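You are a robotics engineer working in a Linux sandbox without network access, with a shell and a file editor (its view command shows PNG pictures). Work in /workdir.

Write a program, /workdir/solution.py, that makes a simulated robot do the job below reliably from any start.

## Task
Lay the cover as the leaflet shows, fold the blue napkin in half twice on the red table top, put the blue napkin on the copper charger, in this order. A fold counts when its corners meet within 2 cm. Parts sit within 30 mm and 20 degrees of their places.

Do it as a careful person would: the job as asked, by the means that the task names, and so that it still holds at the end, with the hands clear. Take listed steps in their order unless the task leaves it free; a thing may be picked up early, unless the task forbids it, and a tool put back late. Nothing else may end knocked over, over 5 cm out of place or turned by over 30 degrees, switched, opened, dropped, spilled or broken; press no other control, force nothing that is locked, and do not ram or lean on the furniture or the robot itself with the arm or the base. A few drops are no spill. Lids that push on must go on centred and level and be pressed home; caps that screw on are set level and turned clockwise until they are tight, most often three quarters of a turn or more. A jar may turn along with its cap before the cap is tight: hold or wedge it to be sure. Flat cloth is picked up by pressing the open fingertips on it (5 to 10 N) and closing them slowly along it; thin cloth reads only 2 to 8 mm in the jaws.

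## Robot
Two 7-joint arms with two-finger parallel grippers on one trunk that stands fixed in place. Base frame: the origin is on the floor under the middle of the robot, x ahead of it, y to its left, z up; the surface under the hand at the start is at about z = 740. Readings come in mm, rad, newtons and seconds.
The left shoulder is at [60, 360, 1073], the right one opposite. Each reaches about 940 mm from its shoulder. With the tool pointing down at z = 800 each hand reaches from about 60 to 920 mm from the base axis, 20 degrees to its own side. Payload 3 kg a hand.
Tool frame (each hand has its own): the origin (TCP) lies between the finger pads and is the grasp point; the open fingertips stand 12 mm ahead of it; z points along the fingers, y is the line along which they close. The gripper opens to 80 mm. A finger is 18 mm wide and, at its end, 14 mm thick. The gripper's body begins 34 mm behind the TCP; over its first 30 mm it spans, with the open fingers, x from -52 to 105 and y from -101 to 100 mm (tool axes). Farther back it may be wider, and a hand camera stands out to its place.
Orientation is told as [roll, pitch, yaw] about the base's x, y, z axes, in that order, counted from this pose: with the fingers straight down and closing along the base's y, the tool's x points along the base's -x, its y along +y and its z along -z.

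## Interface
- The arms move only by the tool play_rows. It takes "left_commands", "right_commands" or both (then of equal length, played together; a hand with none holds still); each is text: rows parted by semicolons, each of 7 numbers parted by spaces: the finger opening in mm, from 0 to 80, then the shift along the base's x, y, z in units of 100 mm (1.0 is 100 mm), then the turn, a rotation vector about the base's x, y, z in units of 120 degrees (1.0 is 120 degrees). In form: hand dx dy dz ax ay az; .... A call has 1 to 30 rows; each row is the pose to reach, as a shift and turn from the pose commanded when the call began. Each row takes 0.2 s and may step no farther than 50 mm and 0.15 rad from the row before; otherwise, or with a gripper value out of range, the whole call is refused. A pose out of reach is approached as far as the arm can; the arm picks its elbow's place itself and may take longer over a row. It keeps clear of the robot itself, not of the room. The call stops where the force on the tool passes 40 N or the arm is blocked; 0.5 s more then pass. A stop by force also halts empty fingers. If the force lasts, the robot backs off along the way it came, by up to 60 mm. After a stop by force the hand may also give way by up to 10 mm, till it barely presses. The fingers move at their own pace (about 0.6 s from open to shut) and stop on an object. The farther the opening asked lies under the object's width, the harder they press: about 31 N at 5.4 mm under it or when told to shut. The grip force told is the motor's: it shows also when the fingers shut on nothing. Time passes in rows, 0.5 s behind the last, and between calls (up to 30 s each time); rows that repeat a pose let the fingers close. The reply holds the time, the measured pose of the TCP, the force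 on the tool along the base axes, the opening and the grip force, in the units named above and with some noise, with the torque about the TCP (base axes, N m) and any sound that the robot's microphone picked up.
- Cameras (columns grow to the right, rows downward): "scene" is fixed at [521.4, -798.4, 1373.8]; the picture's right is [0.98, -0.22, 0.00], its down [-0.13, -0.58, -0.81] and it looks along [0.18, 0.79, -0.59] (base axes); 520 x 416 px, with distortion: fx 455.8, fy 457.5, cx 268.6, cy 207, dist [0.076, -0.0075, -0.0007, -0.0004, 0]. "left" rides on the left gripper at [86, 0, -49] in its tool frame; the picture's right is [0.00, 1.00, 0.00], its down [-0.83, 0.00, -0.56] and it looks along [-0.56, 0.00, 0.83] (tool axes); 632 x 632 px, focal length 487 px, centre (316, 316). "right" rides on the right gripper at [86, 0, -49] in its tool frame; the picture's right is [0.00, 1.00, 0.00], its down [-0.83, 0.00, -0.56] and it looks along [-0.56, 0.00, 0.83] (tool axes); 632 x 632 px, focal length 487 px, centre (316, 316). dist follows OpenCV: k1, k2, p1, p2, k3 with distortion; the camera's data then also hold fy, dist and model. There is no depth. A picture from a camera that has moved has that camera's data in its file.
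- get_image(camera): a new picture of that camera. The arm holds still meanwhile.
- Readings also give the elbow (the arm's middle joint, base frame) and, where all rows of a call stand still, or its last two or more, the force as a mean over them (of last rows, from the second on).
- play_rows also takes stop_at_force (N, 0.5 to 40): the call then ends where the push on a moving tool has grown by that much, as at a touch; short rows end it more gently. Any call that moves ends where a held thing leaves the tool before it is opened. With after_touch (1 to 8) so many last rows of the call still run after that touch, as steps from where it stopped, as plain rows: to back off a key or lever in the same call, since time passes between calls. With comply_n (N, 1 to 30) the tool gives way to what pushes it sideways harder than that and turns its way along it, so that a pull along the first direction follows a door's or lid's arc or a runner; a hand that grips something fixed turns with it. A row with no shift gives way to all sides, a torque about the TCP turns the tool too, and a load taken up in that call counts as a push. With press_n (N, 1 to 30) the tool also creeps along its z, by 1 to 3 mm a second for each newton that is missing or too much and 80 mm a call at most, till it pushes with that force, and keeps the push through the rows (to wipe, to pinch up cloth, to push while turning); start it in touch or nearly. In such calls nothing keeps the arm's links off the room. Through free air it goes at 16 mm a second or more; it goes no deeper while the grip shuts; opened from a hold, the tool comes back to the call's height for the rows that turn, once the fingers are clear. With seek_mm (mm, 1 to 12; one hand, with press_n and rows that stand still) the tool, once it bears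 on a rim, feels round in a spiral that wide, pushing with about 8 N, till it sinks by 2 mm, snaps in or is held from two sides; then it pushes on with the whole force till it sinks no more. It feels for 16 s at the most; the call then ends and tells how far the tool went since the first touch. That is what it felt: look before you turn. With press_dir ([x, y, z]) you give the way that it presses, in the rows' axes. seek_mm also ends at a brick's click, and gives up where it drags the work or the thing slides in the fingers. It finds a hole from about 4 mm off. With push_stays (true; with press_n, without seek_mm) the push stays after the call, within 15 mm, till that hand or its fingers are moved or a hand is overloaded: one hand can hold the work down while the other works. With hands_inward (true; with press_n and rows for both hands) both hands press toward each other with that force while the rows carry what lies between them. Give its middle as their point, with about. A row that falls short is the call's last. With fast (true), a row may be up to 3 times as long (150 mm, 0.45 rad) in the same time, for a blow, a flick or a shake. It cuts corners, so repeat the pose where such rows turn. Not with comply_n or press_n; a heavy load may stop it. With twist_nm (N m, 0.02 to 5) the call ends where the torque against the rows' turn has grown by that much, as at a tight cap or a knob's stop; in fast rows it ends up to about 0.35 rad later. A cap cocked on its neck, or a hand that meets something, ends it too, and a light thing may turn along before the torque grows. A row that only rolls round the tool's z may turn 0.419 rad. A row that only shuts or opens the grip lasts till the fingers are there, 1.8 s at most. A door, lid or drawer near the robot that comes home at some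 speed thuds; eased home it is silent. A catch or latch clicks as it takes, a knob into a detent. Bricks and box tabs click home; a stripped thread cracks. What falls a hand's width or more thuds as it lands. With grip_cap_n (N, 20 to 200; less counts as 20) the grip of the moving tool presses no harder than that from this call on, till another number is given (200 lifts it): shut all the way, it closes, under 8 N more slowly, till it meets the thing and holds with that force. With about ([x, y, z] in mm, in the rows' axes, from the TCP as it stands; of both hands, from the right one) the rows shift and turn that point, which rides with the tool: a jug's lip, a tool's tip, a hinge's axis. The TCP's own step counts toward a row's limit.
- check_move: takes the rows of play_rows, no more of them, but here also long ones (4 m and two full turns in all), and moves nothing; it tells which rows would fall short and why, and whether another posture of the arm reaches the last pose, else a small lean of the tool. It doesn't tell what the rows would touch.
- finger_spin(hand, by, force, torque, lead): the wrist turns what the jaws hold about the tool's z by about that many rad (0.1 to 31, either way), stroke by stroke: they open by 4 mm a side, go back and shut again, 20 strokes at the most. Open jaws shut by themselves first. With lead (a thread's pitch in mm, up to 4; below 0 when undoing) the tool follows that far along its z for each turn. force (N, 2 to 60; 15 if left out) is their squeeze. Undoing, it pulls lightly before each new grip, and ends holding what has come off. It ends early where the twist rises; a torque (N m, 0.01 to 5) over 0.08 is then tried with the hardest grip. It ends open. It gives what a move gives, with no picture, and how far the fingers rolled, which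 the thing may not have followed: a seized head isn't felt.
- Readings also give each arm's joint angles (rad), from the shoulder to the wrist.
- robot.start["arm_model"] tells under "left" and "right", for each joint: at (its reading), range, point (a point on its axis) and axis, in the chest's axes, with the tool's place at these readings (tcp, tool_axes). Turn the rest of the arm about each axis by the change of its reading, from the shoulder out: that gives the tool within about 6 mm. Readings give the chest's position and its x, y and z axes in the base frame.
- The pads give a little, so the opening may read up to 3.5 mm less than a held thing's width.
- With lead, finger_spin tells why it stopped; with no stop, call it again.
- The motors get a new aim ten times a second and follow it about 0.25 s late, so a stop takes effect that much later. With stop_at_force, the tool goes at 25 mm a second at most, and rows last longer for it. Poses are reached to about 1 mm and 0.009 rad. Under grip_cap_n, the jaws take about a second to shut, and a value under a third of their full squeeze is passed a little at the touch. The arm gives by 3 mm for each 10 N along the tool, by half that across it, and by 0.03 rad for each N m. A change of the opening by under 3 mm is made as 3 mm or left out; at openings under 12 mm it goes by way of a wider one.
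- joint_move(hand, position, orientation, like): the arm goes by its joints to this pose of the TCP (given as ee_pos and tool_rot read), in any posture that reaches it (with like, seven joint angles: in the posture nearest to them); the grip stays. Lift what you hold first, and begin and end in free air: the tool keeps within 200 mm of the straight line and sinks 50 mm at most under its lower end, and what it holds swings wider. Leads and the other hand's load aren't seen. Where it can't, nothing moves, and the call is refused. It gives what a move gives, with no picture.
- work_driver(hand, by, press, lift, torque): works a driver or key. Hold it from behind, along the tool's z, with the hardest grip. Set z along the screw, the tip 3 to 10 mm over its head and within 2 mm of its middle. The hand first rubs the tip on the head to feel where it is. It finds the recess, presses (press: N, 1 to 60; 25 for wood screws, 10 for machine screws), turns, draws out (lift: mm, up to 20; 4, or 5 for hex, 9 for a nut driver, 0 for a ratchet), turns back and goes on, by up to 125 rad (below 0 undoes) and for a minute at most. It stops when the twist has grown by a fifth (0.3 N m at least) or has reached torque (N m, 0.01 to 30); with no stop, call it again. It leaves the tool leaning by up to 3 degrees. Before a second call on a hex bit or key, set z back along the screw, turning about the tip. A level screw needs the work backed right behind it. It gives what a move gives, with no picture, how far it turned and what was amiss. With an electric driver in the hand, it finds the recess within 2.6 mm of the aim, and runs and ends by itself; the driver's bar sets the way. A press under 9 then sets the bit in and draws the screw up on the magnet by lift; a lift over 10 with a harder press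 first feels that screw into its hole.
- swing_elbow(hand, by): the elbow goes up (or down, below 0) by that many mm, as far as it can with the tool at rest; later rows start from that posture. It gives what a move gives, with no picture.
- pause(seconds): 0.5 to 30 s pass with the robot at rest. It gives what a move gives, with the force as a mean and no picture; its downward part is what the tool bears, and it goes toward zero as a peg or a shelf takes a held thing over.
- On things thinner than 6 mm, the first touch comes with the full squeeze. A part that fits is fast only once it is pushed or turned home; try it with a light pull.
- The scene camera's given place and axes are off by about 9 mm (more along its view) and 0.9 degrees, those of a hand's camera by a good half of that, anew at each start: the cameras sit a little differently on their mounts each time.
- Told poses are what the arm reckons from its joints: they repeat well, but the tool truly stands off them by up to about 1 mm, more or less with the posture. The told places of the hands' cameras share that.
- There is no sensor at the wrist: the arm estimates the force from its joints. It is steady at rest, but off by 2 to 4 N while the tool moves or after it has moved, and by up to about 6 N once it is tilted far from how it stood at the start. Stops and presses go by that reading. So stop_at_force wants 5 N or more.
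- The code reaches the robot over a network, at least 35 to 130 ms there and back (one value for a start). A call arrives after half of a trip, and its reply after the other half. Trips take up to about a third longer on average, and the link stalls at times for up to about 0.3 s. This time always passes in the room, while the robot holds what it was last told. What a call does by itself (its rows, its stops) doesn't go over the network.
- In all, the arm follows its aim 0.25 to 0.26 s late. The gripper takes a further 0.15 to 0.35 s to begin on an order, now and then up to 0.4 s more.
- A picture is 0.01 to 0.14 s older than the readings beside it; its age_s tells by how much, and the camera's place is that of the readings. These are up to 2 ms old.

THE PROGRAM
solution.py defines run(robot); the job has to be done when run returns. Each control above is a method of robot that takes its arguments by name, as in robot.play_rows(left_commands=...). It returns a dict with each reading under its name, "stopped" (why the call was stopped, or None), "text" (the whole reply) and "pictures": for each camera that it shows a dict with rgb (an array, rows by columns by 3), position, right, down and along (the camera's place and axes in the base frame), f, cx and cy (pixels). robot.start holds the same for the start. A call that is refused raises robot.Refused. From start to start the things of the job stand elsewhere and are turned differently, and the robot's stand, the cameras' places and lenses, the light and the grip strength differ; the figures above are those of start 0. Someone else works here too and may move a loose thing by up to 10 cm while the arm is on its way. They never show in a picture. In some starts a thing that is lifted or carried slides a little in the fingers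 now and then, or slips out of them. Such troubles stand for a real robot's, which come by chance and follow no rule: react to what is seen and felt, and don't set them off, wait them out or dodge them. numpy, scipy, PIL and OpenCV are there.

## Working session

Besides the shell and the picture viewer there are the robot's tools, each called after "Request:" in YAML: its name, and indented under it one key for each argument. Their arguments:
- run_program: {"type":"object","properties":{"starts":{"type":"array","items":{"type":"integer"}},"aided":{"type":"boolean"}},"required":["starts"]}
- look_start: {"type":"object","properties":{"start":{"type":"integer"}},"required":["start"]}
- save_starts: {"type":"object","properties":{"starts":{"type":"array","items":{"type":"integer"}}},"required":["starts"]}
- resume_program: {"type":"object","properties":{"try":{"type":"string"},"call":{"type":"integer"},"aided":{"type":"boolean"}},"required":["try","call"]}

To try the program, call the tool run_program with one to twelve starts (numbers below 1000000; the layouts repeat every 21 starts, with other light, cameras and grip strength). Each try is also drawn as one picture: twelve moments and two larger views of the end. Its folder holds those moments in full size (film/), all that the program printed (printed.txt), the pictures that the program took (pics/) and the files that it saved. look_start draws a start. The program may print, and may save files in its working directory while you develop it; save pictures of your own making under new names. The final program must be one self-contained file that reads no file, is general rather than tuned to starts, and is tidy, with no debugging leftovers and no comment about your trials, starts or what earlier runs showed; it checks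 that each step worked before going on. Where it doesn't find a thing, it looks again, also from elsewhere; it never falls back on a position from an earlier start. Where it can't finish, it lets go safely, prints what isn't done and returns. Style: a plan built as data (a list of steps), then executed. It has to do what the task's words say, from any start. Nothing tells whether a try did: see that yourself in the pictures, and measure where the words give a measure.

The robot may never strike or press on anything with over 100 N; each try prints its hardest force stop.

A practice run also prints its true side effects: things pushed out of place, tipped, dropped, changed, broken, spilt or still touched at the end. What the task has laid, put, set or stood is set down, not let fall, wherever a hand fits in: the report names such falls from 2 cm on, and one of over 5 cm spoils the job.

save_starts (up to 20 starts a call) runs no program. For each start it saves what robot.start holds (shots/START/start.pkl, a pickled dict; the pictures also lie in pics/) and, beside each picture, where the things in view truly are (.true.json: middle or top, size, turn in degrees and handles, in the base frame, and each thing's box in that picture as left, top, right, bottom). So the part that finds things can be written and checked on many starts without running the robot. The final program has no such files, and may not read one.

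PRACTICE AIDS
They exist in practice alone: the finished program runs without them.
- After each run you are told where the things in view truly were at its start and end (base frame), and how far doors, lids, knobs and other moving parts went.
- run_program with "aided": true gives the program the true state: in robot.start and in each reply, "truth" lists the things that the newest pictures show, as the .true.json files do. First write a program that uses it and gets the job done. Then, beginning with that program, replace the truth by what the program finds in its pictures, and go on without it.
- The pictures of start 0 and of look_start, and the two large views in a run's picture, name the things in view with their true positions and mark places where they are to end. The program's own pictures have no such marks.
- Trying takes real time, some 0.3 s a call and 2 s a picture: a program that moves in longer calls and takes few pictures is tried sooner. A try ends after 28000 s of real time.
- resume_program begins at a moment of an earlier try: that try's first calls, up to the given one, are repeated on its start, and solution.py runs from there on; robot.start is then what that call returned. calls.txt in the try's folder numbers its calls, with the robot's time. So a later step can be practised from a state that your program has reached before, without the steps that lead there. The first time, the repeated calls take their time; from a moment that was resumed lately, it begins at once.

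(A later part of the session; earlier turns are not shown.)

```bash
cd /workdir; ls dev; wc -l dev/p*.py; cat mk2.sh; cat tmp/ed.py; cat dev/p1_motion.py
```

```text
aid.py
base.py
data.py
e1.py
e10.py
e11.py
e12.py
e13.py
e14.py
e2.py
e3.py
e4.py
e5.py
e6.py
e7.py
e8.py
e9.py
h.py
mont.py
p1_motion.py
p2_view.py
p3_parts.py
p4_table.py
p5_cell.py
p6_cover.py
p7_cloth.py
p7_old.py
p8_napkin.py
spy.py
  197 dev/p1_motion.py
  155 dev/p2_view.py
  177 dev/p3_parts.py
  320 dev/p4_table.py
  160 dev/p5_cell.py
  129 dev/p6_cover.py
  117 dev/p7_cloth.py
   62 dev/p7_old.py
  357 dev/p8_napkin.py
 1674 total
#!/bin/sh
cd /workdir && ./mk.sh p1_motion.py p2_view.py p3_parts.py p4_table.py p5_cell.py p6_cover.py p7_cloth.py p8_napkin.py "$@"
def sub(f,a,b):
    f='/workdir/dev/'+f
    s=open(f).read(); assert s.count(a)==1,(f,a,s.count(a)); open(f,'w').write(s.replace(a,b))
def between(f,a,b,new):
    f='/workdir/dev/'+f
    s=open(f).read(); i=s.index(a); j=s.index(b,i+1) if b else len(s); open(f,'w').write(s[:i]+new+s[j:])
import functools
import itertools
import math
from collections import namedtuple

import cv2
import numpy as np
from scipy import ndimage, optimize
from scipy.spatial.transform import Rotation

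# ---------------------------------------------------------------- the robot

HANDS = ("left", "right")
OTHER = {"left": "right", "right": "left"}
SIDE = {"left": 1.0, "right": -1.0}
TABLE_Z = 740.0
TIP = 12.0                      # the fingertips stand this far ahead of the TCP
TOUCH_Z = TABLE_Z + TIP         # TCP height at which they meet the table
ARM_REACH = 712.0               # shoulder to wrist centre, a little short of stretched
WRIST_BACK, WRIST_SIDE = 207.0, 88.0
FINGERS_DOWN = np.diag([-1.0, 1.0, -1.0])
CAMERA_AT = np.array([86.0, 0.0, -49.0])
CAMERA_LEAN = 34.2


class Trouble(Exception):
    """A step went wrong in a way that another attempt may mend."""


def heading(deg):
    return np.array([math.cos(math.radians(deg)), math.sin(math.radians(deg))])


def bearing(v):
    return math.degrees(math.atan2(v[1], v[0]))


def wrap(deg, period=360.0):
    return (deg + period / 2) % period - period / 2


def length(v):
    return float(np.linalg.norm(v))


def pose(xy, z, yaw=0.0, pitch=0.0, roll=0.0):
    """A tool pose: x, y, z in mm, then roll, pitch, yaw in degrees."""
    return np.array([xy[0], xy[1], z, roll, pitch, yaw], float)


def raised(p, dz):
    return p + [0, 0, dz, 0, 0, 0]


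def at_height(p, z):
    return raised(p, z - p[2])


def turn_of(p):
    return Rotation.from_euler("xyz", p[3:], degrees=True)


def tool_axes(p):
    (sr, sp, sy), (cr, cp, cy) = np.sin(np.radians(p[3:])), np.cos(np.radians(p[3:]))
    turn = np.array([[cy * cp, cy * sp * sr - sy * cr, cy * sp * cr + sy * sr],
                     [sy * cp, sy * sp * sr + cy * cr, sy * sp * cr - cy * sr],
                     [-sp, cp * sr, cp * cr]])
    return turn @ FINGERS_DOWN


def shoulder(hand):
    return np.array([60.0, 360.0 * SIDE[hand], 1073.0])


def wrist_twist(hand, p):
    """The tool's yaw against the arm's own direction, counted the way the wrist turns farther."""
    twist = -SIDE[hand] * (p[5] - bearing(p[:2] - shoulder(hand)[:2]))
    return 45.0 + wrap(twist - 45.0)


def unwound(hand, p):
    """The same pose, its yaw written so that blends stay inside the wrist's range."""
    q = p.copy()
    q[5] = bearing(p[:2] - shoulder(hand)[:2]) - SIDE[hand] * wrist_twist(hand, p)
    return q


def stretch(hand, p):
    """Distance from the shoulder to the wrist centre at this tool pose."""
    along = tool_axes(p)[:, 2]
    v = p[:3] - WRIST_BACK * along - shoulder(hand)
    axial = v @ along
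    return math.hypot(axial, length(v - axial * along) - WRIST_SIDE)


def reachable(hand, p):
    return stretch(hand, p) <= ARM_REACH and -105.0 <= wrist_twist(hand, p) <= 198.0


def drawn_in(hand, poses):
    """The path through these poses in short legs, bent toward the shoulder where it would leave the reach."""
    path = [poses[0]]
    for a, b in zip(poses, poses[1:]):
        legs = math.ceil(max(length((b - a)[:3]) / 40.0, np.abs(b - a)[3:].sum() / 7.5))
        for p in np.linspace(a, b, legs + 1)[1:]:
            while stretch(hand, p) > ARM_REACH + 1.0:
                p[:2] += 2.0 * heading(bearing(shoulder(hand)[:2] - p[:2]))
            path.append(p)
    return path


def viewpoint(target, distance, yaw, pitch):
    """The tool pose from which its camera looks at a point from that far."""
    p = pose((0, 0), 0, yaw, pitch)
    axes = tool_axes(p)
    lean = math.radians(CAMERA_LEAN)
    sight = axes @ [-math.sin(lean), 0.0, math.cos(lean)]
    p[:3] = np.asarray(target, float) - distance * sight - axes @ CAMERA_AT
    return p


class Arms:
    """Absolute tool paths on top of the robot's relative rows."""

    def __init__(self, robot):
        self.robot = robot
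        self.reply = robot.start
        self.aim = {h: self.measured(h) for h in HANDS}
        self.opening = {h: min(80.0, self.width(h)) for h in HANDS}
        self.pressed = set()        # hands whose aim a press has shifted

    def measured(self, hand):
        angles = np.degrees(self.reply[hand + "_tool_rot"])
        return unwound(hand, np.concatenate([self.reply[hand + "_ee_pos"], angles]))

    def width(self, hand):
        return self.reply[hand + "_width"]

    def force(self, hand):
        return np.array(self.reply[hand + "_wrist_force"])

    def arrived(self, hand, p, within=2.0):
        here = self.measured(hand)
        turn = math.degrees((turn_of(here) * turn_of(p).inv()).magnitude())
        return length(here[:3] - p[:3]) <= within and turn <= within / 2

    def play(self, paths, openings=None, **options):
        """Plays one pose a row for each hand, with one opening or one a row; returns why it stopped, if it did."""
        rows = max(len(path) for path in paths.values())
        openings = {hand: np.broadcast_to((openings or {}).get(hand, self.opening[hand]), rows) for hand in paths}
        for first in range(0, rows, 30):
            commands = {}
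            for hand, path in paths.items():
                part = list(zip(openings[hand], list(path) + [path[-1]] * rows))[first:first + 30]
                commands[hand + "_commands"] = "; ".join(self.row(hand, *row) for row in part)
                self.opening[hand], self.aim[hand] = part[-1][0], part[-1][1].copy()
            self.reply = self.robot.play_rows(**commands, **options)
            stopped = self.reply["stopped"]
            if "out of reach" in self.reply["text"] or not ("press_n" in options or all(
                    self.arrived(hand, self.aim[hand], 9.0) for hand in paths)):
                stopped = stopped or "fell short"
            for hand in paths:
                if stopped or "press_n" in options or hand in self.pressed:
                    self.aim[hand] = self.measured(hand)
            self.pressed = self.pressed | set(paths) if "press_n" in options else self.pressed - set(paths)
            if stopped:
                return stopped
        return None

    def row(self, hand, opening, p):
        shift = (p[:3] - self.aim[hand][:3]) / 100.0
        turn = (turn_of(p) * turn_of(self.aim[hand]).inv()).as_rotvec() / math.radians(120.0)
        return " ".join("%.5f" % v for v in (opening, *shift, *turn))

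    def paths(self, *goals, step=45.0):
        """Rows through a series of {hand: pose}, the hands keeping pace with each other."""
        here = {hand: self.aim[hand] for goal in goals for hand in goal}
        paths = {hand: [] for hand in here}
        for goal in goals:
            there = {h: unwound(h, goal[h]) if h in goal else here[h] for h in here}
            rows = max(math.ceil(max(length((there[h] - here[h])[:3]) / step,
                                     np.abs(there[h] - here[h])[3:].sum() / 8.0, 1.0)) for h in here)
            for hand in here:
                paths[hand] += list(np.linspace(here[hand], there[hand], rows + 1)[1:])
            here = there
        return paths

    def move(self, hand, *poses, opening=None, step=45.0, **options):
        openings = None if opening is None else {hand: opening}
        return self.play(self.paths(*({hand: p} for p in poses), step=step), openings, **options)

    def grip(self, hand, opening, rows=1, **options):
        return self.play({hand: [self.aim[hand]] * rows}, {hand: opening}, **options)

    def picture(self, camera):
        return self.robot.get_image(camera=camera)["pictures"][camera]
```

```bash
cd /workdir; cat dev/p8_napkin.py
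```

```text
# ---------------------------------------------------------------- two hands at the cloth

LANE = 226.0            # the napkin is worked on left of this line, clear of the cover
SCOOP_LEAN = 30.0
# Pinches of a hem: opening, distance from the hem, distance from the other edge.
PINCHES = ((30, 24, 14), (40, 30, 20), (30, 24, 18), (36, 28, 14))


def abreast(middle, gap, across=90.0):
    """Points for the left and the right hand on a line of that heading."""
    return np.asarray(middle, float) + np.outer((0.5, -0.5), gap * heading(across))


class Hands:
    """Ways to move, take and let go of cloth. Poses are told by where the shut fingertips are."""

    def __init__(self, place):
        self.place, self.arms, self.table = place, place.arms, place.table
        self.empty = {}

    def tip(self, hand, at, z, yaw, lean=0.0, opening=0.0):
        """With an opening, it is the lower finger whose tip is there. Near the end of its reach the hand tilts."""
        poses = []
        for pitch in sorted(range(-30, 31, 3), key=abs):
            p = unwound(hand, pose(self.table.base(at), z, yaw + self.table.ahead, pitch, SIDE[hand] * lean))
            p[:3] += tool_axes(p) @ (0.0, SIDE[hand] * opening / 2, -TIP)
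            poses.append(p)
        return min(poses, key=lambda p: max(stretch(hand, p), ARM_REACH - 6))

    def pair(self, points, z, lean=0.0, opening=0.0):
        """Both hands on the line through two points, cameras outward; with a lean they point ahead of it."""
        across = bearing(points[0] - points[1])
        return {hand: self.tip(hand, at, z, across + turn, lean, opening)
                for hand, at, turn in zip(HANDS, points, (180, 0))}

    def where(self, hand):
        return self.table.local(carried(np.array([0.0, 0.0, TIP]), self.arms.aim[hand])[:2])

    def points(self):
        return np.array([self.where(hand) for hand in HANDS])

    def shifted(self, shift, dz, hands=HANDS):
        move = np.array([*(self.table.base(shift) - self.table.base((0, 0))), dz, 0, 0, 0])
        return {hand: self.arms.aim[hand] + move for hand in hands}

    def go(self, *goals, step=30.0, opening=None, **options):
        paths = self.arms.paths(*goals, step=step)
        stopped = self.arms.play(paths, None if opening is None else dict.fromkeys(paths, opening), **options)
        if stopped:
            raise Trouble("the hands did not get there (%s)" % stopped)

    def stay(self, hands, openings, **options):
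        self.arms.play({hand: [self.arms.aim[hand]] * len(openings) for hand in hands},
                       dict.fromkeys(hands, openings), **options)

    def gather(self, points, z, opening):
        """Brings the empty hands side by side over two points."""
        goal = self.pair(points, z)
        if not all(self.arms.arrived(hand, goal[hand], 100.0) for hand in HANDS):
            wide = abreast(points.mean(axis=0) + (0, 40), max(length(points[0] - points[1]) + 80, 320),
                           bearing(points[0] - points[1]))
            self.go({hand: at_height(self.arms.aim[hand], max(self.arms.aim[hand][2], TRAVEL_Z)) for hand in HANDS},
                    self.pair(wide, max(z, TRAVEL_Z)), step=45.0, opening=opening)
        self.go(goal, opening=opening)

    def zero(self):
        """Notes what the jaws read when they shut on nothing."""
        if not self.empty:
            self.stay(HANDS, [0.0] * 3)
            self.empty = {hand: self.arms.width(hand) for hand in HANDS}

    def holds(self, hand):
        return self.arms.opening[hand] == 0 and self.arms.width(hand) > self.empty.get(hand, 0.5) + 0.55

    def check_hold(self, hands=HANDS):
        for hand in hands:
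            if not self.holds(hand):
                raise Trouble("the napkin is not in the %s hand" % hand)

    def carry(self, *goals, step=25.0):
        self.go(*goals, step=step)
        self.check_hold(goals[-1])

    def drag(self, start, *goals):
        """Presses shut fingertips on the cloth and draws it along."""
        self.go(start, step=20.0, opening=0.0)
        self.stay(start, [0.0] * 3, press_n=6.0)
        self.go(*({h: at_height(p, self.arms.aim[h][2]) for h, p in goal.items()} for goal in goals),
                step=10.0, press_n=6.0)
        self.go(self.shifted((0, 0), 50, start))

    def pinch(self, hand, at, yaw, opening):
        """Gathers the cloth between two fingertips and lifts it a little; returns whether it came."""
        p = self.tip(hand, at, TABLE_Z + 5, yaw)
        self.place.go(hand, *self.place.way_to(hand, raised(p, 45)), opening=opening)
        self.arms.move(hand, p, step=20.0)
        self.stay([hand], [opening] * 4, press_n=7.0)
        self.stay([hand], [*np.arange(opening - 10, 10, -10), 0.0], press_n=7.0)
        self.go(self.shifted((0, 0), 45, [hand]))
        return self.holds(hand)

    def tauten(self):
        """Moves the hands apart till the held edge pulls at them, and eases it again; returns their distance."""
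        points = self.points()
        across = heading(bearing(points[0] - points[1]))

        def widen(mm):
            self.arms.play({hand: [self.shifted(SIDE[hand] * mm / 2 * across, 0)[hand]] * 3 for hand in HANDS})
            return (self.arms.force("right") - self.arms.force("left"))[:2] @ across / 2

        widen(-10)
        slack = widen(4)
        for _ in range(16):
            if widen(4) > slack + 3.5:
                widen(-6)
                self.check_hold()
                return length(np.subtract(*self.points()))
        raise Trouble("the napkin's edge does not come taut")

    def scoop(self, corners, inset):
        """Takes an end that overhangs the table by its faces: the lower fingers rise under it and stay there."""
        sides = corners[:, 1] - (inset, -inset)

        def stance(depths, z, opening=80.0):
            return {hand: self.tip(hand, (depth, side), z, -90 * SIDE[hand], SCOOP_LEAN, opening)
                    for hand, depth, side in zip(HANDS, np.broadcast_to(depths, 2), sides)}

        ends = corners[:, 0]
        rising = [stance(np.minimum(ends + inward, -4), TABLE_Z + up) for inward, up in
                  ((-4, -10), (-2, -26), (6, -26), (6, -12), (8, -2))]
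        self.go(stance(ends - 2, TABLE_Z + 35), opening=80.0)
        self.go(*rising, stance(-2, TABLE_Z + 8), step=8.0, stop_at_force=15.0)
        openings = [*np.arange(74.0, 11, -6), 0.0]
        closing = [stance(-2, TABLE_Z + 8, max(opening, 4.0)) for opening in openings]
        self.arms.play({hand: [goal[hand] for goal in closing] for hand in HANDS}, dict.fromkeys(HANDS, openings))
        self.check_hold()

    def let_go(self, away, hands=HANDS):
        """Opens and leaves in that direction, which lays the held end flat."""
        self.stay(hands, [22.0] * 2)
        self.go(self.shifted(30 * heading(away), 25, hands), self.shifted(30 * heading(away), 90, hands), step=12.0)

    def put_down(self):
        """Lays whatever cloth is held on the free part of the table."""
        hands = [hand for hand in HANDS if self.holds(hand)]
        if hands:
            here = np.mean([self.where(hand) for hand in hands], axis=0)
            height = min(self.arms.aim[hand][2] for hand in hands)
            high = max(0.0, 950 - height)
            stops = (((0, 0), high), ((130, LANE + 170) - here, high), ((230, LANE + 170) - here, 780 - height))
            for goal in [self.shifted(shift, dz, hands) for shift, dz in stops]:
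                self.arms.play(self.arms.paths(goal, step=25.0))
            self.let_go(0, hands)


# ---------------------------------------------------------------- spreading, folding and serving the napkin

HALF = NAPKIN / 2
OVERHANG = 21.0         # so far an end stands out over the table's edge to be taken by its faces
LANDING = 3.0           # it comes to lie this much farther beyond the fingertips than it reached into the jaws


class Undone(Trouble):
    """The napkin does not lie as the step before left it."""


class Napkin:
    def __init__(self, place):
        self.place, self.arms, self.table = place, place.arms, place.table
        self.hands = Hands(place)
        self.middle = np.array([130.0, LANE + HALF])

    def shape(self, hand, z=CLOTH_Z):
        return Shape(self.place.view(hand), self.table, z)

    def look(self, hand="left", z=CLOTH_Z):
        """The whole napkin, looked for all over the table if it is not where it was."""
        elsewhere = sorted((self.table.local(self.table.from_charger(*point)) for point in SEARCH),
                           key=lambda at: length(at - self.middle))
        for at in [self.middle, *elsewhere]:
            for distance in (500, 540, 600):
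                view = self.place.look_at(self.table.base(at + (45, 0)), distance, hand, pitches=(22, 12, 0, -12))
                hand = hand if view else None
                try:
                    shape = view and Shape(view, self.table, z)
                except Trouble:
                    break
                if shape:
                    at = self.middle = shape.middle
                    if shape.real.all():
                        return shape
        raise Trouble("the napkin is not to be seen")

    def expect(self, depth, width):
        sheet = self.look().sheet()
        if not has_size(sheet, depth, width):
            raise Undone("the napkin measures %.0f by %.0f mm, not %.0f by %.0f" % (sheet.depth, sheet.width, depth, width))
        return sheet

    def corners_near(self, hand, at, yaw):
        """A close view's corners, the one nearest that point first."""
        target = with_z(self.table.base(at), CLOTH_Z)
        views = (unwound(hand, viewpoint(target, 230, yaw + self.table.ahead, pitch)) for pitch in (10, 0, -12, -22))
        p = next((p for p in views if reachable(hand, p)), None)
        if p is None:
            return []
        self.place.go(hand, *self.place.way_to(hand, p), opening=80.0)
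        return sorted(self.shape(hand).corners(), key=lambda corner: length(corner.at - at))

    def take_corner(self, hand, corner):
        """Pinches up the hem that runs from a corner toward the other hand's corner."""
        for opening, from_hem, from_side in PINCHES:
            seen = self.corners_near(hand, corner.at, corner.inward + 30 * SIDE[hand])
            if not seen or length(seen[0].at - corner.at) > 40:
                break
            corner = seen[0]
            hem, side = corner.inward + 45 * SIDE[hand], corner.inward - 45 * SIDE[hand]
            if self.hands.pinch(hand, corner.at + from_hem * heading(side) + from_side * heading(hem), hem, opening):
                return
        raise Trouble("the %s hand did not get the napkin's corner" % hand)

    def draw_out(self, corner, other):
        """Pulls a corner that peeps from the heap into the open, away from the other one."""
        outward = bearing(0.7 * heading(bearing(corner.at - other.at)) - heading(corner.inward))
        start, end = corner.at + 13 * heading(corner.inward), corner.at + 95 * heading(outward)
        p = self.hands.tip("left", start, TABLE_Z + 4, corner.inward)
        self.place.travel("left", raised(p, 45), 0.0)
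        self.hands.drag({"left": p}, {"left": self.hands.tip("left", end, TABLE_Z, outward + 180)})
        return Corner(end + 12 * heading(outward), outward + 180, *corner[2:])

    def take_corners(self):
        self.hands.zero()
        shape = self.look()
        corners = self.corners_near("left", shape.middle + (60, -50), 200)
        clean = [c for c in corners if is_clean(c)]
        if not clean:
            raise Trouble("no corner of the napkin lies open")
        second = clean[0]
        first = min((c for c in corners if c is not second and 10 < wrap(c.inward - second.inward) < 135),
                    key=lambda c: length(c.at - second.at))
        if not is_clean(first):
            first = self.draw_out(first, second)
        self.take_corner("left", first)
        self.hands.carry({"left": self.hands.tip("left", second.at + (65, 215), TABLE_Z + 48, 250)})
        self.take_corner("right", second)

    def spread(self):
        """Hangs the napkin from two corners and draws it up over the table's edge, which smooths it."""
        hands, gap = self.hands, NAPKIN - 70

        def stance(depth, z, lean=0.0):
            return hands.pair(abreast((depth, LANE + HALF), gap), z, lean)

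        self.take_corners()
        hands.carry(hands.shifted((0, 0), 70), stance(100, 1065))
        gap = hands.tauten() - 14
        hands.carry(stance(-40, 1065), stance(-40, 890), stance(20, 820), stance(160, 808))
        hands.carry(stance(287, 808, 28), stance(305, 779, 28), step=18.0)
        hands.let_go(0)
        self.middle = np.array([10 + HALF, LANE + HALF])
        self.expect(NAPKIN, NAPKIN)

    def near_corners(self, expected):
        """A close look at the near end's corners, from over them."""
        self.hands.gather(abreast(expected.mean(axis=0) + (5, 0), length(expected[0] - expected[1]) - 30),
                          TABLE_Z + 130, 80.0)
        return np.array([self.shape(hand).end_corner(at, 0, 90 * SIDE[hand]) for hand, at in zip(HANDS, expected)])

    def drag_out(self, sheet):
        """Draws the open napkin's near end over the table's edge; returns its corners."""
        corners, hands = sheet.corners[:2], self.hands
        for _ in range(4):
            shifts = np.outer(2 - OVERHANG - corners[:, 0], (1, 0))
            start = corners + np.outer((-22, 22), heading(90 + sheet.turn)) + 48 * heading(sheet.turn)
            hands.gather(start, TABLE_Z + 50, 0.0)
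            hands.drag(hands.pair(start, TABLE_Z + 5), hands.pair(start + shifts, TABLE_Z))
            corners = self.near_corners(corners + shifts)
            if (np.abs(corners[:, 0] + OVERHANG) < 7).all():
                return corners
        raise Trouble("the napkin's end does not follow the fingers")

    def push_out(self, sheet):
        """Pushes the twice folded napkin's open end over the table's edge; returns its corners."""
        hands, behind = self.hands, sheet.corners[2:].mean(axis=0) + (22, 0)
        p = hands.tip("left", behind, TABLE_Z + 1.5, 0)
        self.place.travel("left", raised(p, 50), 80.0)
        hands.go({"left": p}, step=15.0)
        hands.go({"left": hands.tip("left", (sheet.depth + 6 - OVERHANG, behind[1]), TABLE_Z + 1.5, 0)}, step=5.0)
        hands.go(hands.shifted((12, 0), 0, ["left"]), hands.shifted((12, 0), 90, ["left"]))
        return self.near_corners(sheet.corners[:2] * (0, 1) - (OVERHANG, 0))

    def lift_end(self, corners, inset, z):
        """Takes an overhanging end and lifts it over the table; returns how far it reaches into each hand."""
        hands = self.hands
        if corners[:, 0].max() > -12:
            raise Undone("the napkin's end does not stand out over the table's edge")
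        hands.scoop(corners, inset)
        line = hands.points() * (0, 1)
        hands.carry(*(hands.pair(line + (depth, 0), height, lean) for depth, height, lean in
                      ((15, 790, 20), (25, 860, 6), (80, z, 0))), step=20.0)
        return -corners[:, 0]

    def fold_over(self, end, ahead, across, width, gap, held):
        """The napkin hangs from the hands. Its lower half is laid on the table, from that point on in that
        direction, and the upper half is laid back on it."""
        hands, forward = self.hands, heading(ahead)
        top, way = TABLE_Z + NAPKIN - held.mean(), np.sign(wrap(across - ahead))

        def stance(distance, z, lean):
            return hands.pair(abreast(end + distance * forward, gap, across), z, way * lean)

        hands.carry(stance(-35, top + 18, 0))
        hands.carry(stance(-30, top - 5, 3), stance(30, top - 25, 10), stance(112, top - 56, 12), stance(100, top - 73, 0),
                    step=15.0)
        free = np.array([self.shape(hand).end_corner(at, ahead, across + turn)
                         for hand, at, turn in zip(HANDS, abreast(end, width, across), (0, 180))])
        if abs(length(free[0] - free[1]) - width) > 22:
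            raise Trouble("the napkin does not hang open")
        goal = free + np.outer(held, forward)
        end, across = free.mean(axis=0), bearing(goal[0] - goal[1])
        hands.carry(stance(172, top - 143, 15), stance(177, top - 184, 15),
                    stance(held.mean() + LANDING, TABLE_Z + 19, 28), step=12.0)
        hands.let_go(ahead + 180)
        self.middle = end + HALF / 2 * forward

    def first_fold(self):
        """Folds crosswise, so that a short end comes to overhang the table's edge."""
        hands, lane = self.hands, max(LANE + 30, self.table.local((0, 90))[1])
        depth, high = HALF - OVERHANG, TABLE_Z + NAPKIN + 8
        held = self.lift_end(self.drag_out(self.expect(NAPKIN, NAPKIN)), 28.0, high)
        gap = hands.tauten()
        hands.carry(*(hands.pair(abreast((depth, lane + left), gap, across), high)
                      for left, across in ((80, 60), (30, 30), (-35, 0))))
        self.fold_over(np.array([depth, lane]), 90, 0, NAPKIN, gap, held)
        self.expect(NAPKIN, HALF)

    def second_fold(self):
        corners = self.near_corners(self.expect(NAPKIN, HALF).corners[:2])
        held = self.lift_end(corners, 17.0, TABLE_Z + NAPKIN + 8)
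        self.fold_over(np.array([30, corners[:, 1].mean()]), 0, 90, HALF, self.hands.tauten(), held)
        self.expect(HALF, HALF)

    def serve(self):
        hands = self.hands
        held = self.lift_end(self.push_out(self.expect(HALF, HALF)), 17.0, 935)
        middle = self.table.local(self.table.charger)
        line = abreast(middle, length(np.subtract(*hands.points())))
        hands.carry(hands.pair(line + (-30, 100), 935, 30), hands.pair(line + (88, 0), 935, 36))
        hands.carry(*(hands.pair(line + (ahead, 0), CHARGER_WELL_Z + up, lean) for ahead, up, lean in
                      ((88, 148, 35), (48, 130, 33), (-7, 80, 31), (-42, 35, 29), (-54, 17, 27))), step=12.0)
        hands.let_go(180)
        self.middle = middle
        sheet = self.look("right", CHARGER_WELL_Z + 6).sheet()
        if not has_size(sheet, HALF, HALF) or length(sheet.corners.mean(axis=0) - middle) > 25:
            raise Undone("the napkin does not lie folded in the middle of the charger")
```

```bash
cd /workdir; cat dev/p7_cloth.py; cat dev/spy.py; cat dev/e13.py; cat dev/e7.py
```

```text
# ---------------------------------------------------------------- seeing the napkin
# From here on, points are in the table's frame: mm in from its near edge, mm left of the charger's middle.

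NAPKIN = 333.0
CLOTH_Z = TABLE_Z + 3.0
Corner = namedtuple("Corner", "at inward angle legs shading")
# The box round an outline: its corners (near left, near right, far right, far left), how far the
# cloth falls short of the emptiest of them, and the share of the box that it fills.
Sheet = namedtuple("Sheet", "corners depth width turn missing fill")


def framed(points, turn):
    """Points in a frame that is turned by that many degrees."""
    return np.asarray(points) @ np.array([heading(turn), heading(turn + 90)]).T


class Shape:
    """The napkin's outline as one view shows it."""

    def __init__(self, view, table, z=CLOTH_Z):
        self.table, self.chart = table, Chart(view, z)
        cloth, blueness = self.chart.mask(cloth_mask(view)), self.chart.draw(view.green + view.blue)
        if cloth.any():
            cloth &= blueness > 0.45 * np.percentile(blueness[cloth], 75)
        self.mask = morph(morph(cloth, cv2.MORPH_CLOSE, 5), cv2.MORPH_OPEN, 3)
        outlines = blobs(self.mask, 2500)
        if not outlines:
            raise Trouble("the napkin is not to be seen")
        self.area = cv2.contourArea(outlines[0])
        points = table.local(ndimage.gaussian_filter1d(self.chart.place(outlines[0]), 1.0, axis=0, mode="wrap"))
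        if cv2.contourArea(points.astype(np.float32), oriented=True) > 0:
            points = points[::-1]
        closed = np.vstack([points, points[:1]])
        run = np.concatenate([[0], np.cumsum(np.linalg.norm(np.diff(closed, axis=0), axis=1))])
        # A point to the mm, clockwise from above; the real ones are not at the border of the view.
        self.outline = np.stack([np.interp(np.arange(0, run[-1], 1.0), run, c) for c in closed.T], axis=1)
        self.real = self.value(morph(self.chart.seen, cv2.MORPH_ERODE, 9), self.outline) > 0.5
        self.middle = (self.outline.min(axis=0) + self.outline.max(axis=0)) / 2

    def value(self, image, points):
        return self.chart.value(image, self.table.base(points))

    def leg(self, start, way):
        """The straight run of the outline that leaves a point: its length, a point on it, its direction."""
        best = None
        for count in (16, 22, 30, 40, 55, 75):
            run = (start + way * np.arange(count)) % len(self.outline)
            points = self.outline[run[4:]]
            middle = points.mean(axis=0)
            along, across = np.linalg.svd(points - middle, full_matrices=False)[2]
            if not self.real[run].all() or np.abs((points - middle) @ across).max() > 1.3:
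                break
            best = count, middle, along * np.sign(along @ (points[-1] - points[0]))
        return best

    def corners(self):
        """Points where two straight runs of the outline meet at roughly a right angle, clockwise."""
        ahead, behind = (np.roll(self.outline, k, axis=0) - self.outline for k in (-14, 14))
        sharp = (ahead * behind).sum(axis=1) / np.linalg.norm(ahead, axis=1) / np.linalg.norm(behind, axis=1)
        peaks = (sharp == ndimage.maximum_filter1d(sharp, 21, mode="wrap")) & (sharp > -0.62)
        light, found = np.log(self.chart.draw(self.chart.view.light) + 4), []
        for i in np.flatnonzero(peaks):
            legs = [self.leg(i, way) for way in (1, -1)]
            if not all(legs):
                continue
            (_, a, u), (_, b, v) = legs
            angle = wrap(bearing(u) - bearing(v))
            if not 62 < angle < 115:
                continue
            at = a + u * np.linalg.solve(np.stack([u, -v], axis=1), b - a)[0]
            inside = np.array([at + s * u + t * v for s in range(4, 30, 2) for t in range(4, 34 - s, 2)])
            if length(at - self.outline[i]) < 6 and self.value(self.mask, inside).mean() > 0.9:
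                found.append(Corner(at, bearing(u + v), angle, sorted(leg[0] for leg in legs),
                                    float(self.value(light, inside).std())))
        return found

    def sheet(self):
        turn = wrap(cv2.minAreaRect(self.outline.astype(np.float32))[2], 90)
        points, corners, missing = framed(self.outline, turn), [], []
        for signs in ((-1, 1), (-1, -1), (1, -1), (1, 1)):
            out = points * signs
            near = out[np.linalg.norm(out - out[out.sum(axis=1).argmax()], axis=1) < 45]
            corners.append(near.max(axis=0) * signs)
            missing.append(np.linalg.norm(near - near.max(axis=0), axis=1).min())
        corners = np.array(corners)
        depth, width = (corners[2:, 0] - corners[1::-1, 0]).mean(), (corners[::3, 1] - corners[1:3, 1]).mean()
        return Sheet(framed(corners, -turn), depth, width, turn, max(missing), self.area / max(depth * width, 1.0))

    def end_corner(self, expected, ahead, outward):
        """A corner near that point, of an end from which the napkin runs in one direction, with its side
        facing the other. The side is read where it lies on the table."""
        axes = np.array([heading(ahead), heading(outward)])
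        points = (self.outline[self.real] - expected) @ axes.T
        points = points[(np.abs(points) < (80, 45)).all(axis=1)]
        if len(points) > 60:
            end = np.percentile(points[points[:, 1] > points[:, 1].max() - 40, 0], 8)
            station = max(end + 17, 15 - expected[0]) if axes[0, 0] > 0.7 else end + 17
            flank = points[np.abs(points[:, 0] - station) < 12, 1]
            rim = points[np.abs(points[:, 1] - flank.max(initial=-math.inf) + 20) < 10, 0]
            if len(flank) > 15 and len(rim) > 15:
                return expected + np.array([np.percentile(rim, 25), np.percentile(flank, 75)]) @ axes
        raise Trouble("the napkin's corner is not where it should be")


def is_clean(corner):
    """Whether a corner lies flat and open enough to be pinched."""
    return corner.legs[0] >= 30 and corner.legs[1] >= 40 and abs(corner.angle - 90) < 17 and corner.shading < 0.07


def has_size(sheet, depth, width):
    """Whether the napkin lies as a whole rectangle of that size. Layers that miss each other make it larger.
    A wave across the open napkin doesn't matter: it hangs itself out."""
    shorter = 45 if depth == width == NAPKIN else 16
    return (-shorter < sheet.depth - depth < 14 and -16 < sheet.width - width < 14
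            and sheet.missing < 14 and 0.92 < sheet.fill < 1.06)


import os, pickle
np.set_printoptions(precision=0, suppress=True, linewidth=200)
def truth_of(w, cams=('scene', 'left', 'right')):
    for cam in cams:
        for t in w.arms.robot.get_image(camera=cam).get('truth', []):
            if t['name'] == 'blue napkin': return t
def nap(w, tag=''):
    t = truth_of(w)
    if t is None: return print('   ', tag, 'no truth')
    c = np.array(t['own_corners']); l = np.hstack([w.table.local(c[:, :2]), c[:, 2:] - 740])
    D = [[length(a - b) for a in c] for b in c]
    print('    T %.0f' % w.arms.reply['clock'], tag, np.rint(l).astype(int).tolist(), 'open', t['lies_open'], 'top', int(t['top_z'] - 740), 'sides', [int(D[i][i - 1]) for i in range(4)], 'max', int(np.max(D)), flush=True)
def wrapm(obj, name, before=None, after=None):
    f = getattr(obj, name)
    def g(*a, **k):
        if before: before(*a, **k)
        r = f(*a, **k)
        if after: after(r, *a, **k)
        return r
    setattr(obj, name, g)
def I(a): return np.rint(np.asarray(a, float)).astype(int).tolist()
def spy(w, n, aided=True):
    g = w.arms
    def stop(s, paths, *a, **o):
        if s and 'stop_at_force' not in o:
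            print('   STOP', g.reply['clock'], s, [l[:160] for l in g.reply['text'].split('\n') if 'reach' in l or 'clear' in l or 'short' in l], {h: (I(g.measured(h)), I(p[-1])) for h, p in paths.items()}, flush=True)
    wrapm(g, 'play', after=stop)
    T = (lambda tag: nap(w, tag)) if aided else (lambda tag: None)
    def looked(sh, *a, **k):
        s = sh.sheet(); print('  look %.0f' % g.reply['clock'], I(s.corners), 'size %.0f %.0f turn %.0f miss %.0f fill %.2f' % s[1:], flush=True); T('')
    wrapm(n, 'look', after=looked)
    wrapm(n, 'corners_near', after=lambda r, h, *a: print('  corners', h, [(I(c.at), int(c.inward), int(c.angle), c.legs, round(c.shading, 2)) for c in r], flush=True))
    wrapm(n.hands, 'pinch', after=lambda r, h, *a: print('  pinch', h, r, g.width(h), n.hands.empty[h], flush=True))
    wrapm(n.hands, 'tauten', after=lambda r: (print('  taut %.0f' % r, I(n.hands.points())), T('')))
    def sc(c, i): print('  scoop', I(c)); T('before')
    wrapm(n.hands, 'scoop', before=sc, after=lambda r, c, i: print('   widths', [g.width(h) for h in HANDS], n.hands.empty, flush=True))
    wrapm(n.hands, 'let_go', before=lambda *a: (print('  let go', I(n.hands.points()), [g.width(h) for h in HANDS]), T('held')))
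    nc = Shape.end_corner
    def near(self, e, *a):
        r = nc(self, e, *a); print('    end', I(r), 'expected', I(e), flush=True); return r
    Shape.end_corner = near
LAID = {13: '015_start13', 15: '015_start15', 17: '015_start17'}
START = int(os.getcwd().split('start')[-1]) if 'start' in os.getcwd() else 0
RUN = int(os.getcwd().split('/')[-1].split('_')[0]) if os.getcwd().split('/')[-1][:1].isdigit() else 0
def resumed(robot, fresh=False):
    w = Workplace(robot)
    d, w.mounts = pickle.load(open('/workdir/runs/%s/laid.pkl' % LAID[START], 'rb'))
    vars(w.table).update(d); w.table.spots = {n: Spot(*s) for n, s in w.table.spots.items()}
    w.table.cloth[:] = False
    if fresh: w.find_edge(); print('edge', w.table.edge, w.table.ahead, w.table.charger)
    else: w.table.edge, w.table.ahead = 450 - w.table.charger[0], 0.0
    n = Napkin(w); spy(w, n)
    return w, n


def run(robot):
    w, n = resumed(robot); n.hands.empty = dict(left=0.0, right=0.0)
    n.first_fold(); n.second_fold(); n.serve()


def run(robot):
    w = Workplace(robot)
    w.survey()
    c = Cover(w)
    play = w.arms.play
    def spy(paths, openings=None, **o):
        s = play(paths, openings, **o)
        if s and not ('stop_at_force' in o): print('   STOP', w.arms.reply['clock'], s, [(h, w.arms.measured(h).round().tolist(), w.arms.width(h)) for h in paths])
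        return s
    w.arms.play = spy
    tr = c.transfer
    def spy2(name, t):
        a = w.table.spots[name]
        r = tr(name, t)
        print('%.0f %s %s c%d %s->%s' % (w.arms.reply['clock'], name, t.hand, t.cost, np.round([*a.xy, a.yaw]).astype(int).tolist(), np.round([*t.goal.xy, t.goal.yaw]).astype(int).tolist()), flush=True)
        return r
    c.transfer = spy2
    pl = c.pull
    def spy3(name, t):
        print('%.0f pull' % w.arms.reply['clock'], name, w.table.spots[name], t.start.round(), t.end.round()); return pl(name, t)
    c.pull = spy3
    for n in COVER:
        try: c.lay(n)
        except Trouble as e: print('NOT DONE', n, e)
    w.rest(*HANDS)
    robot.get_image(camera='scene')
    import pickle
    pickle.dump((vars(w.table) | {'spots': {n: tuple(s) for n, s in w.table.spots.items()}}, w.mounts), open('laid.pkl', 'wb'))
```

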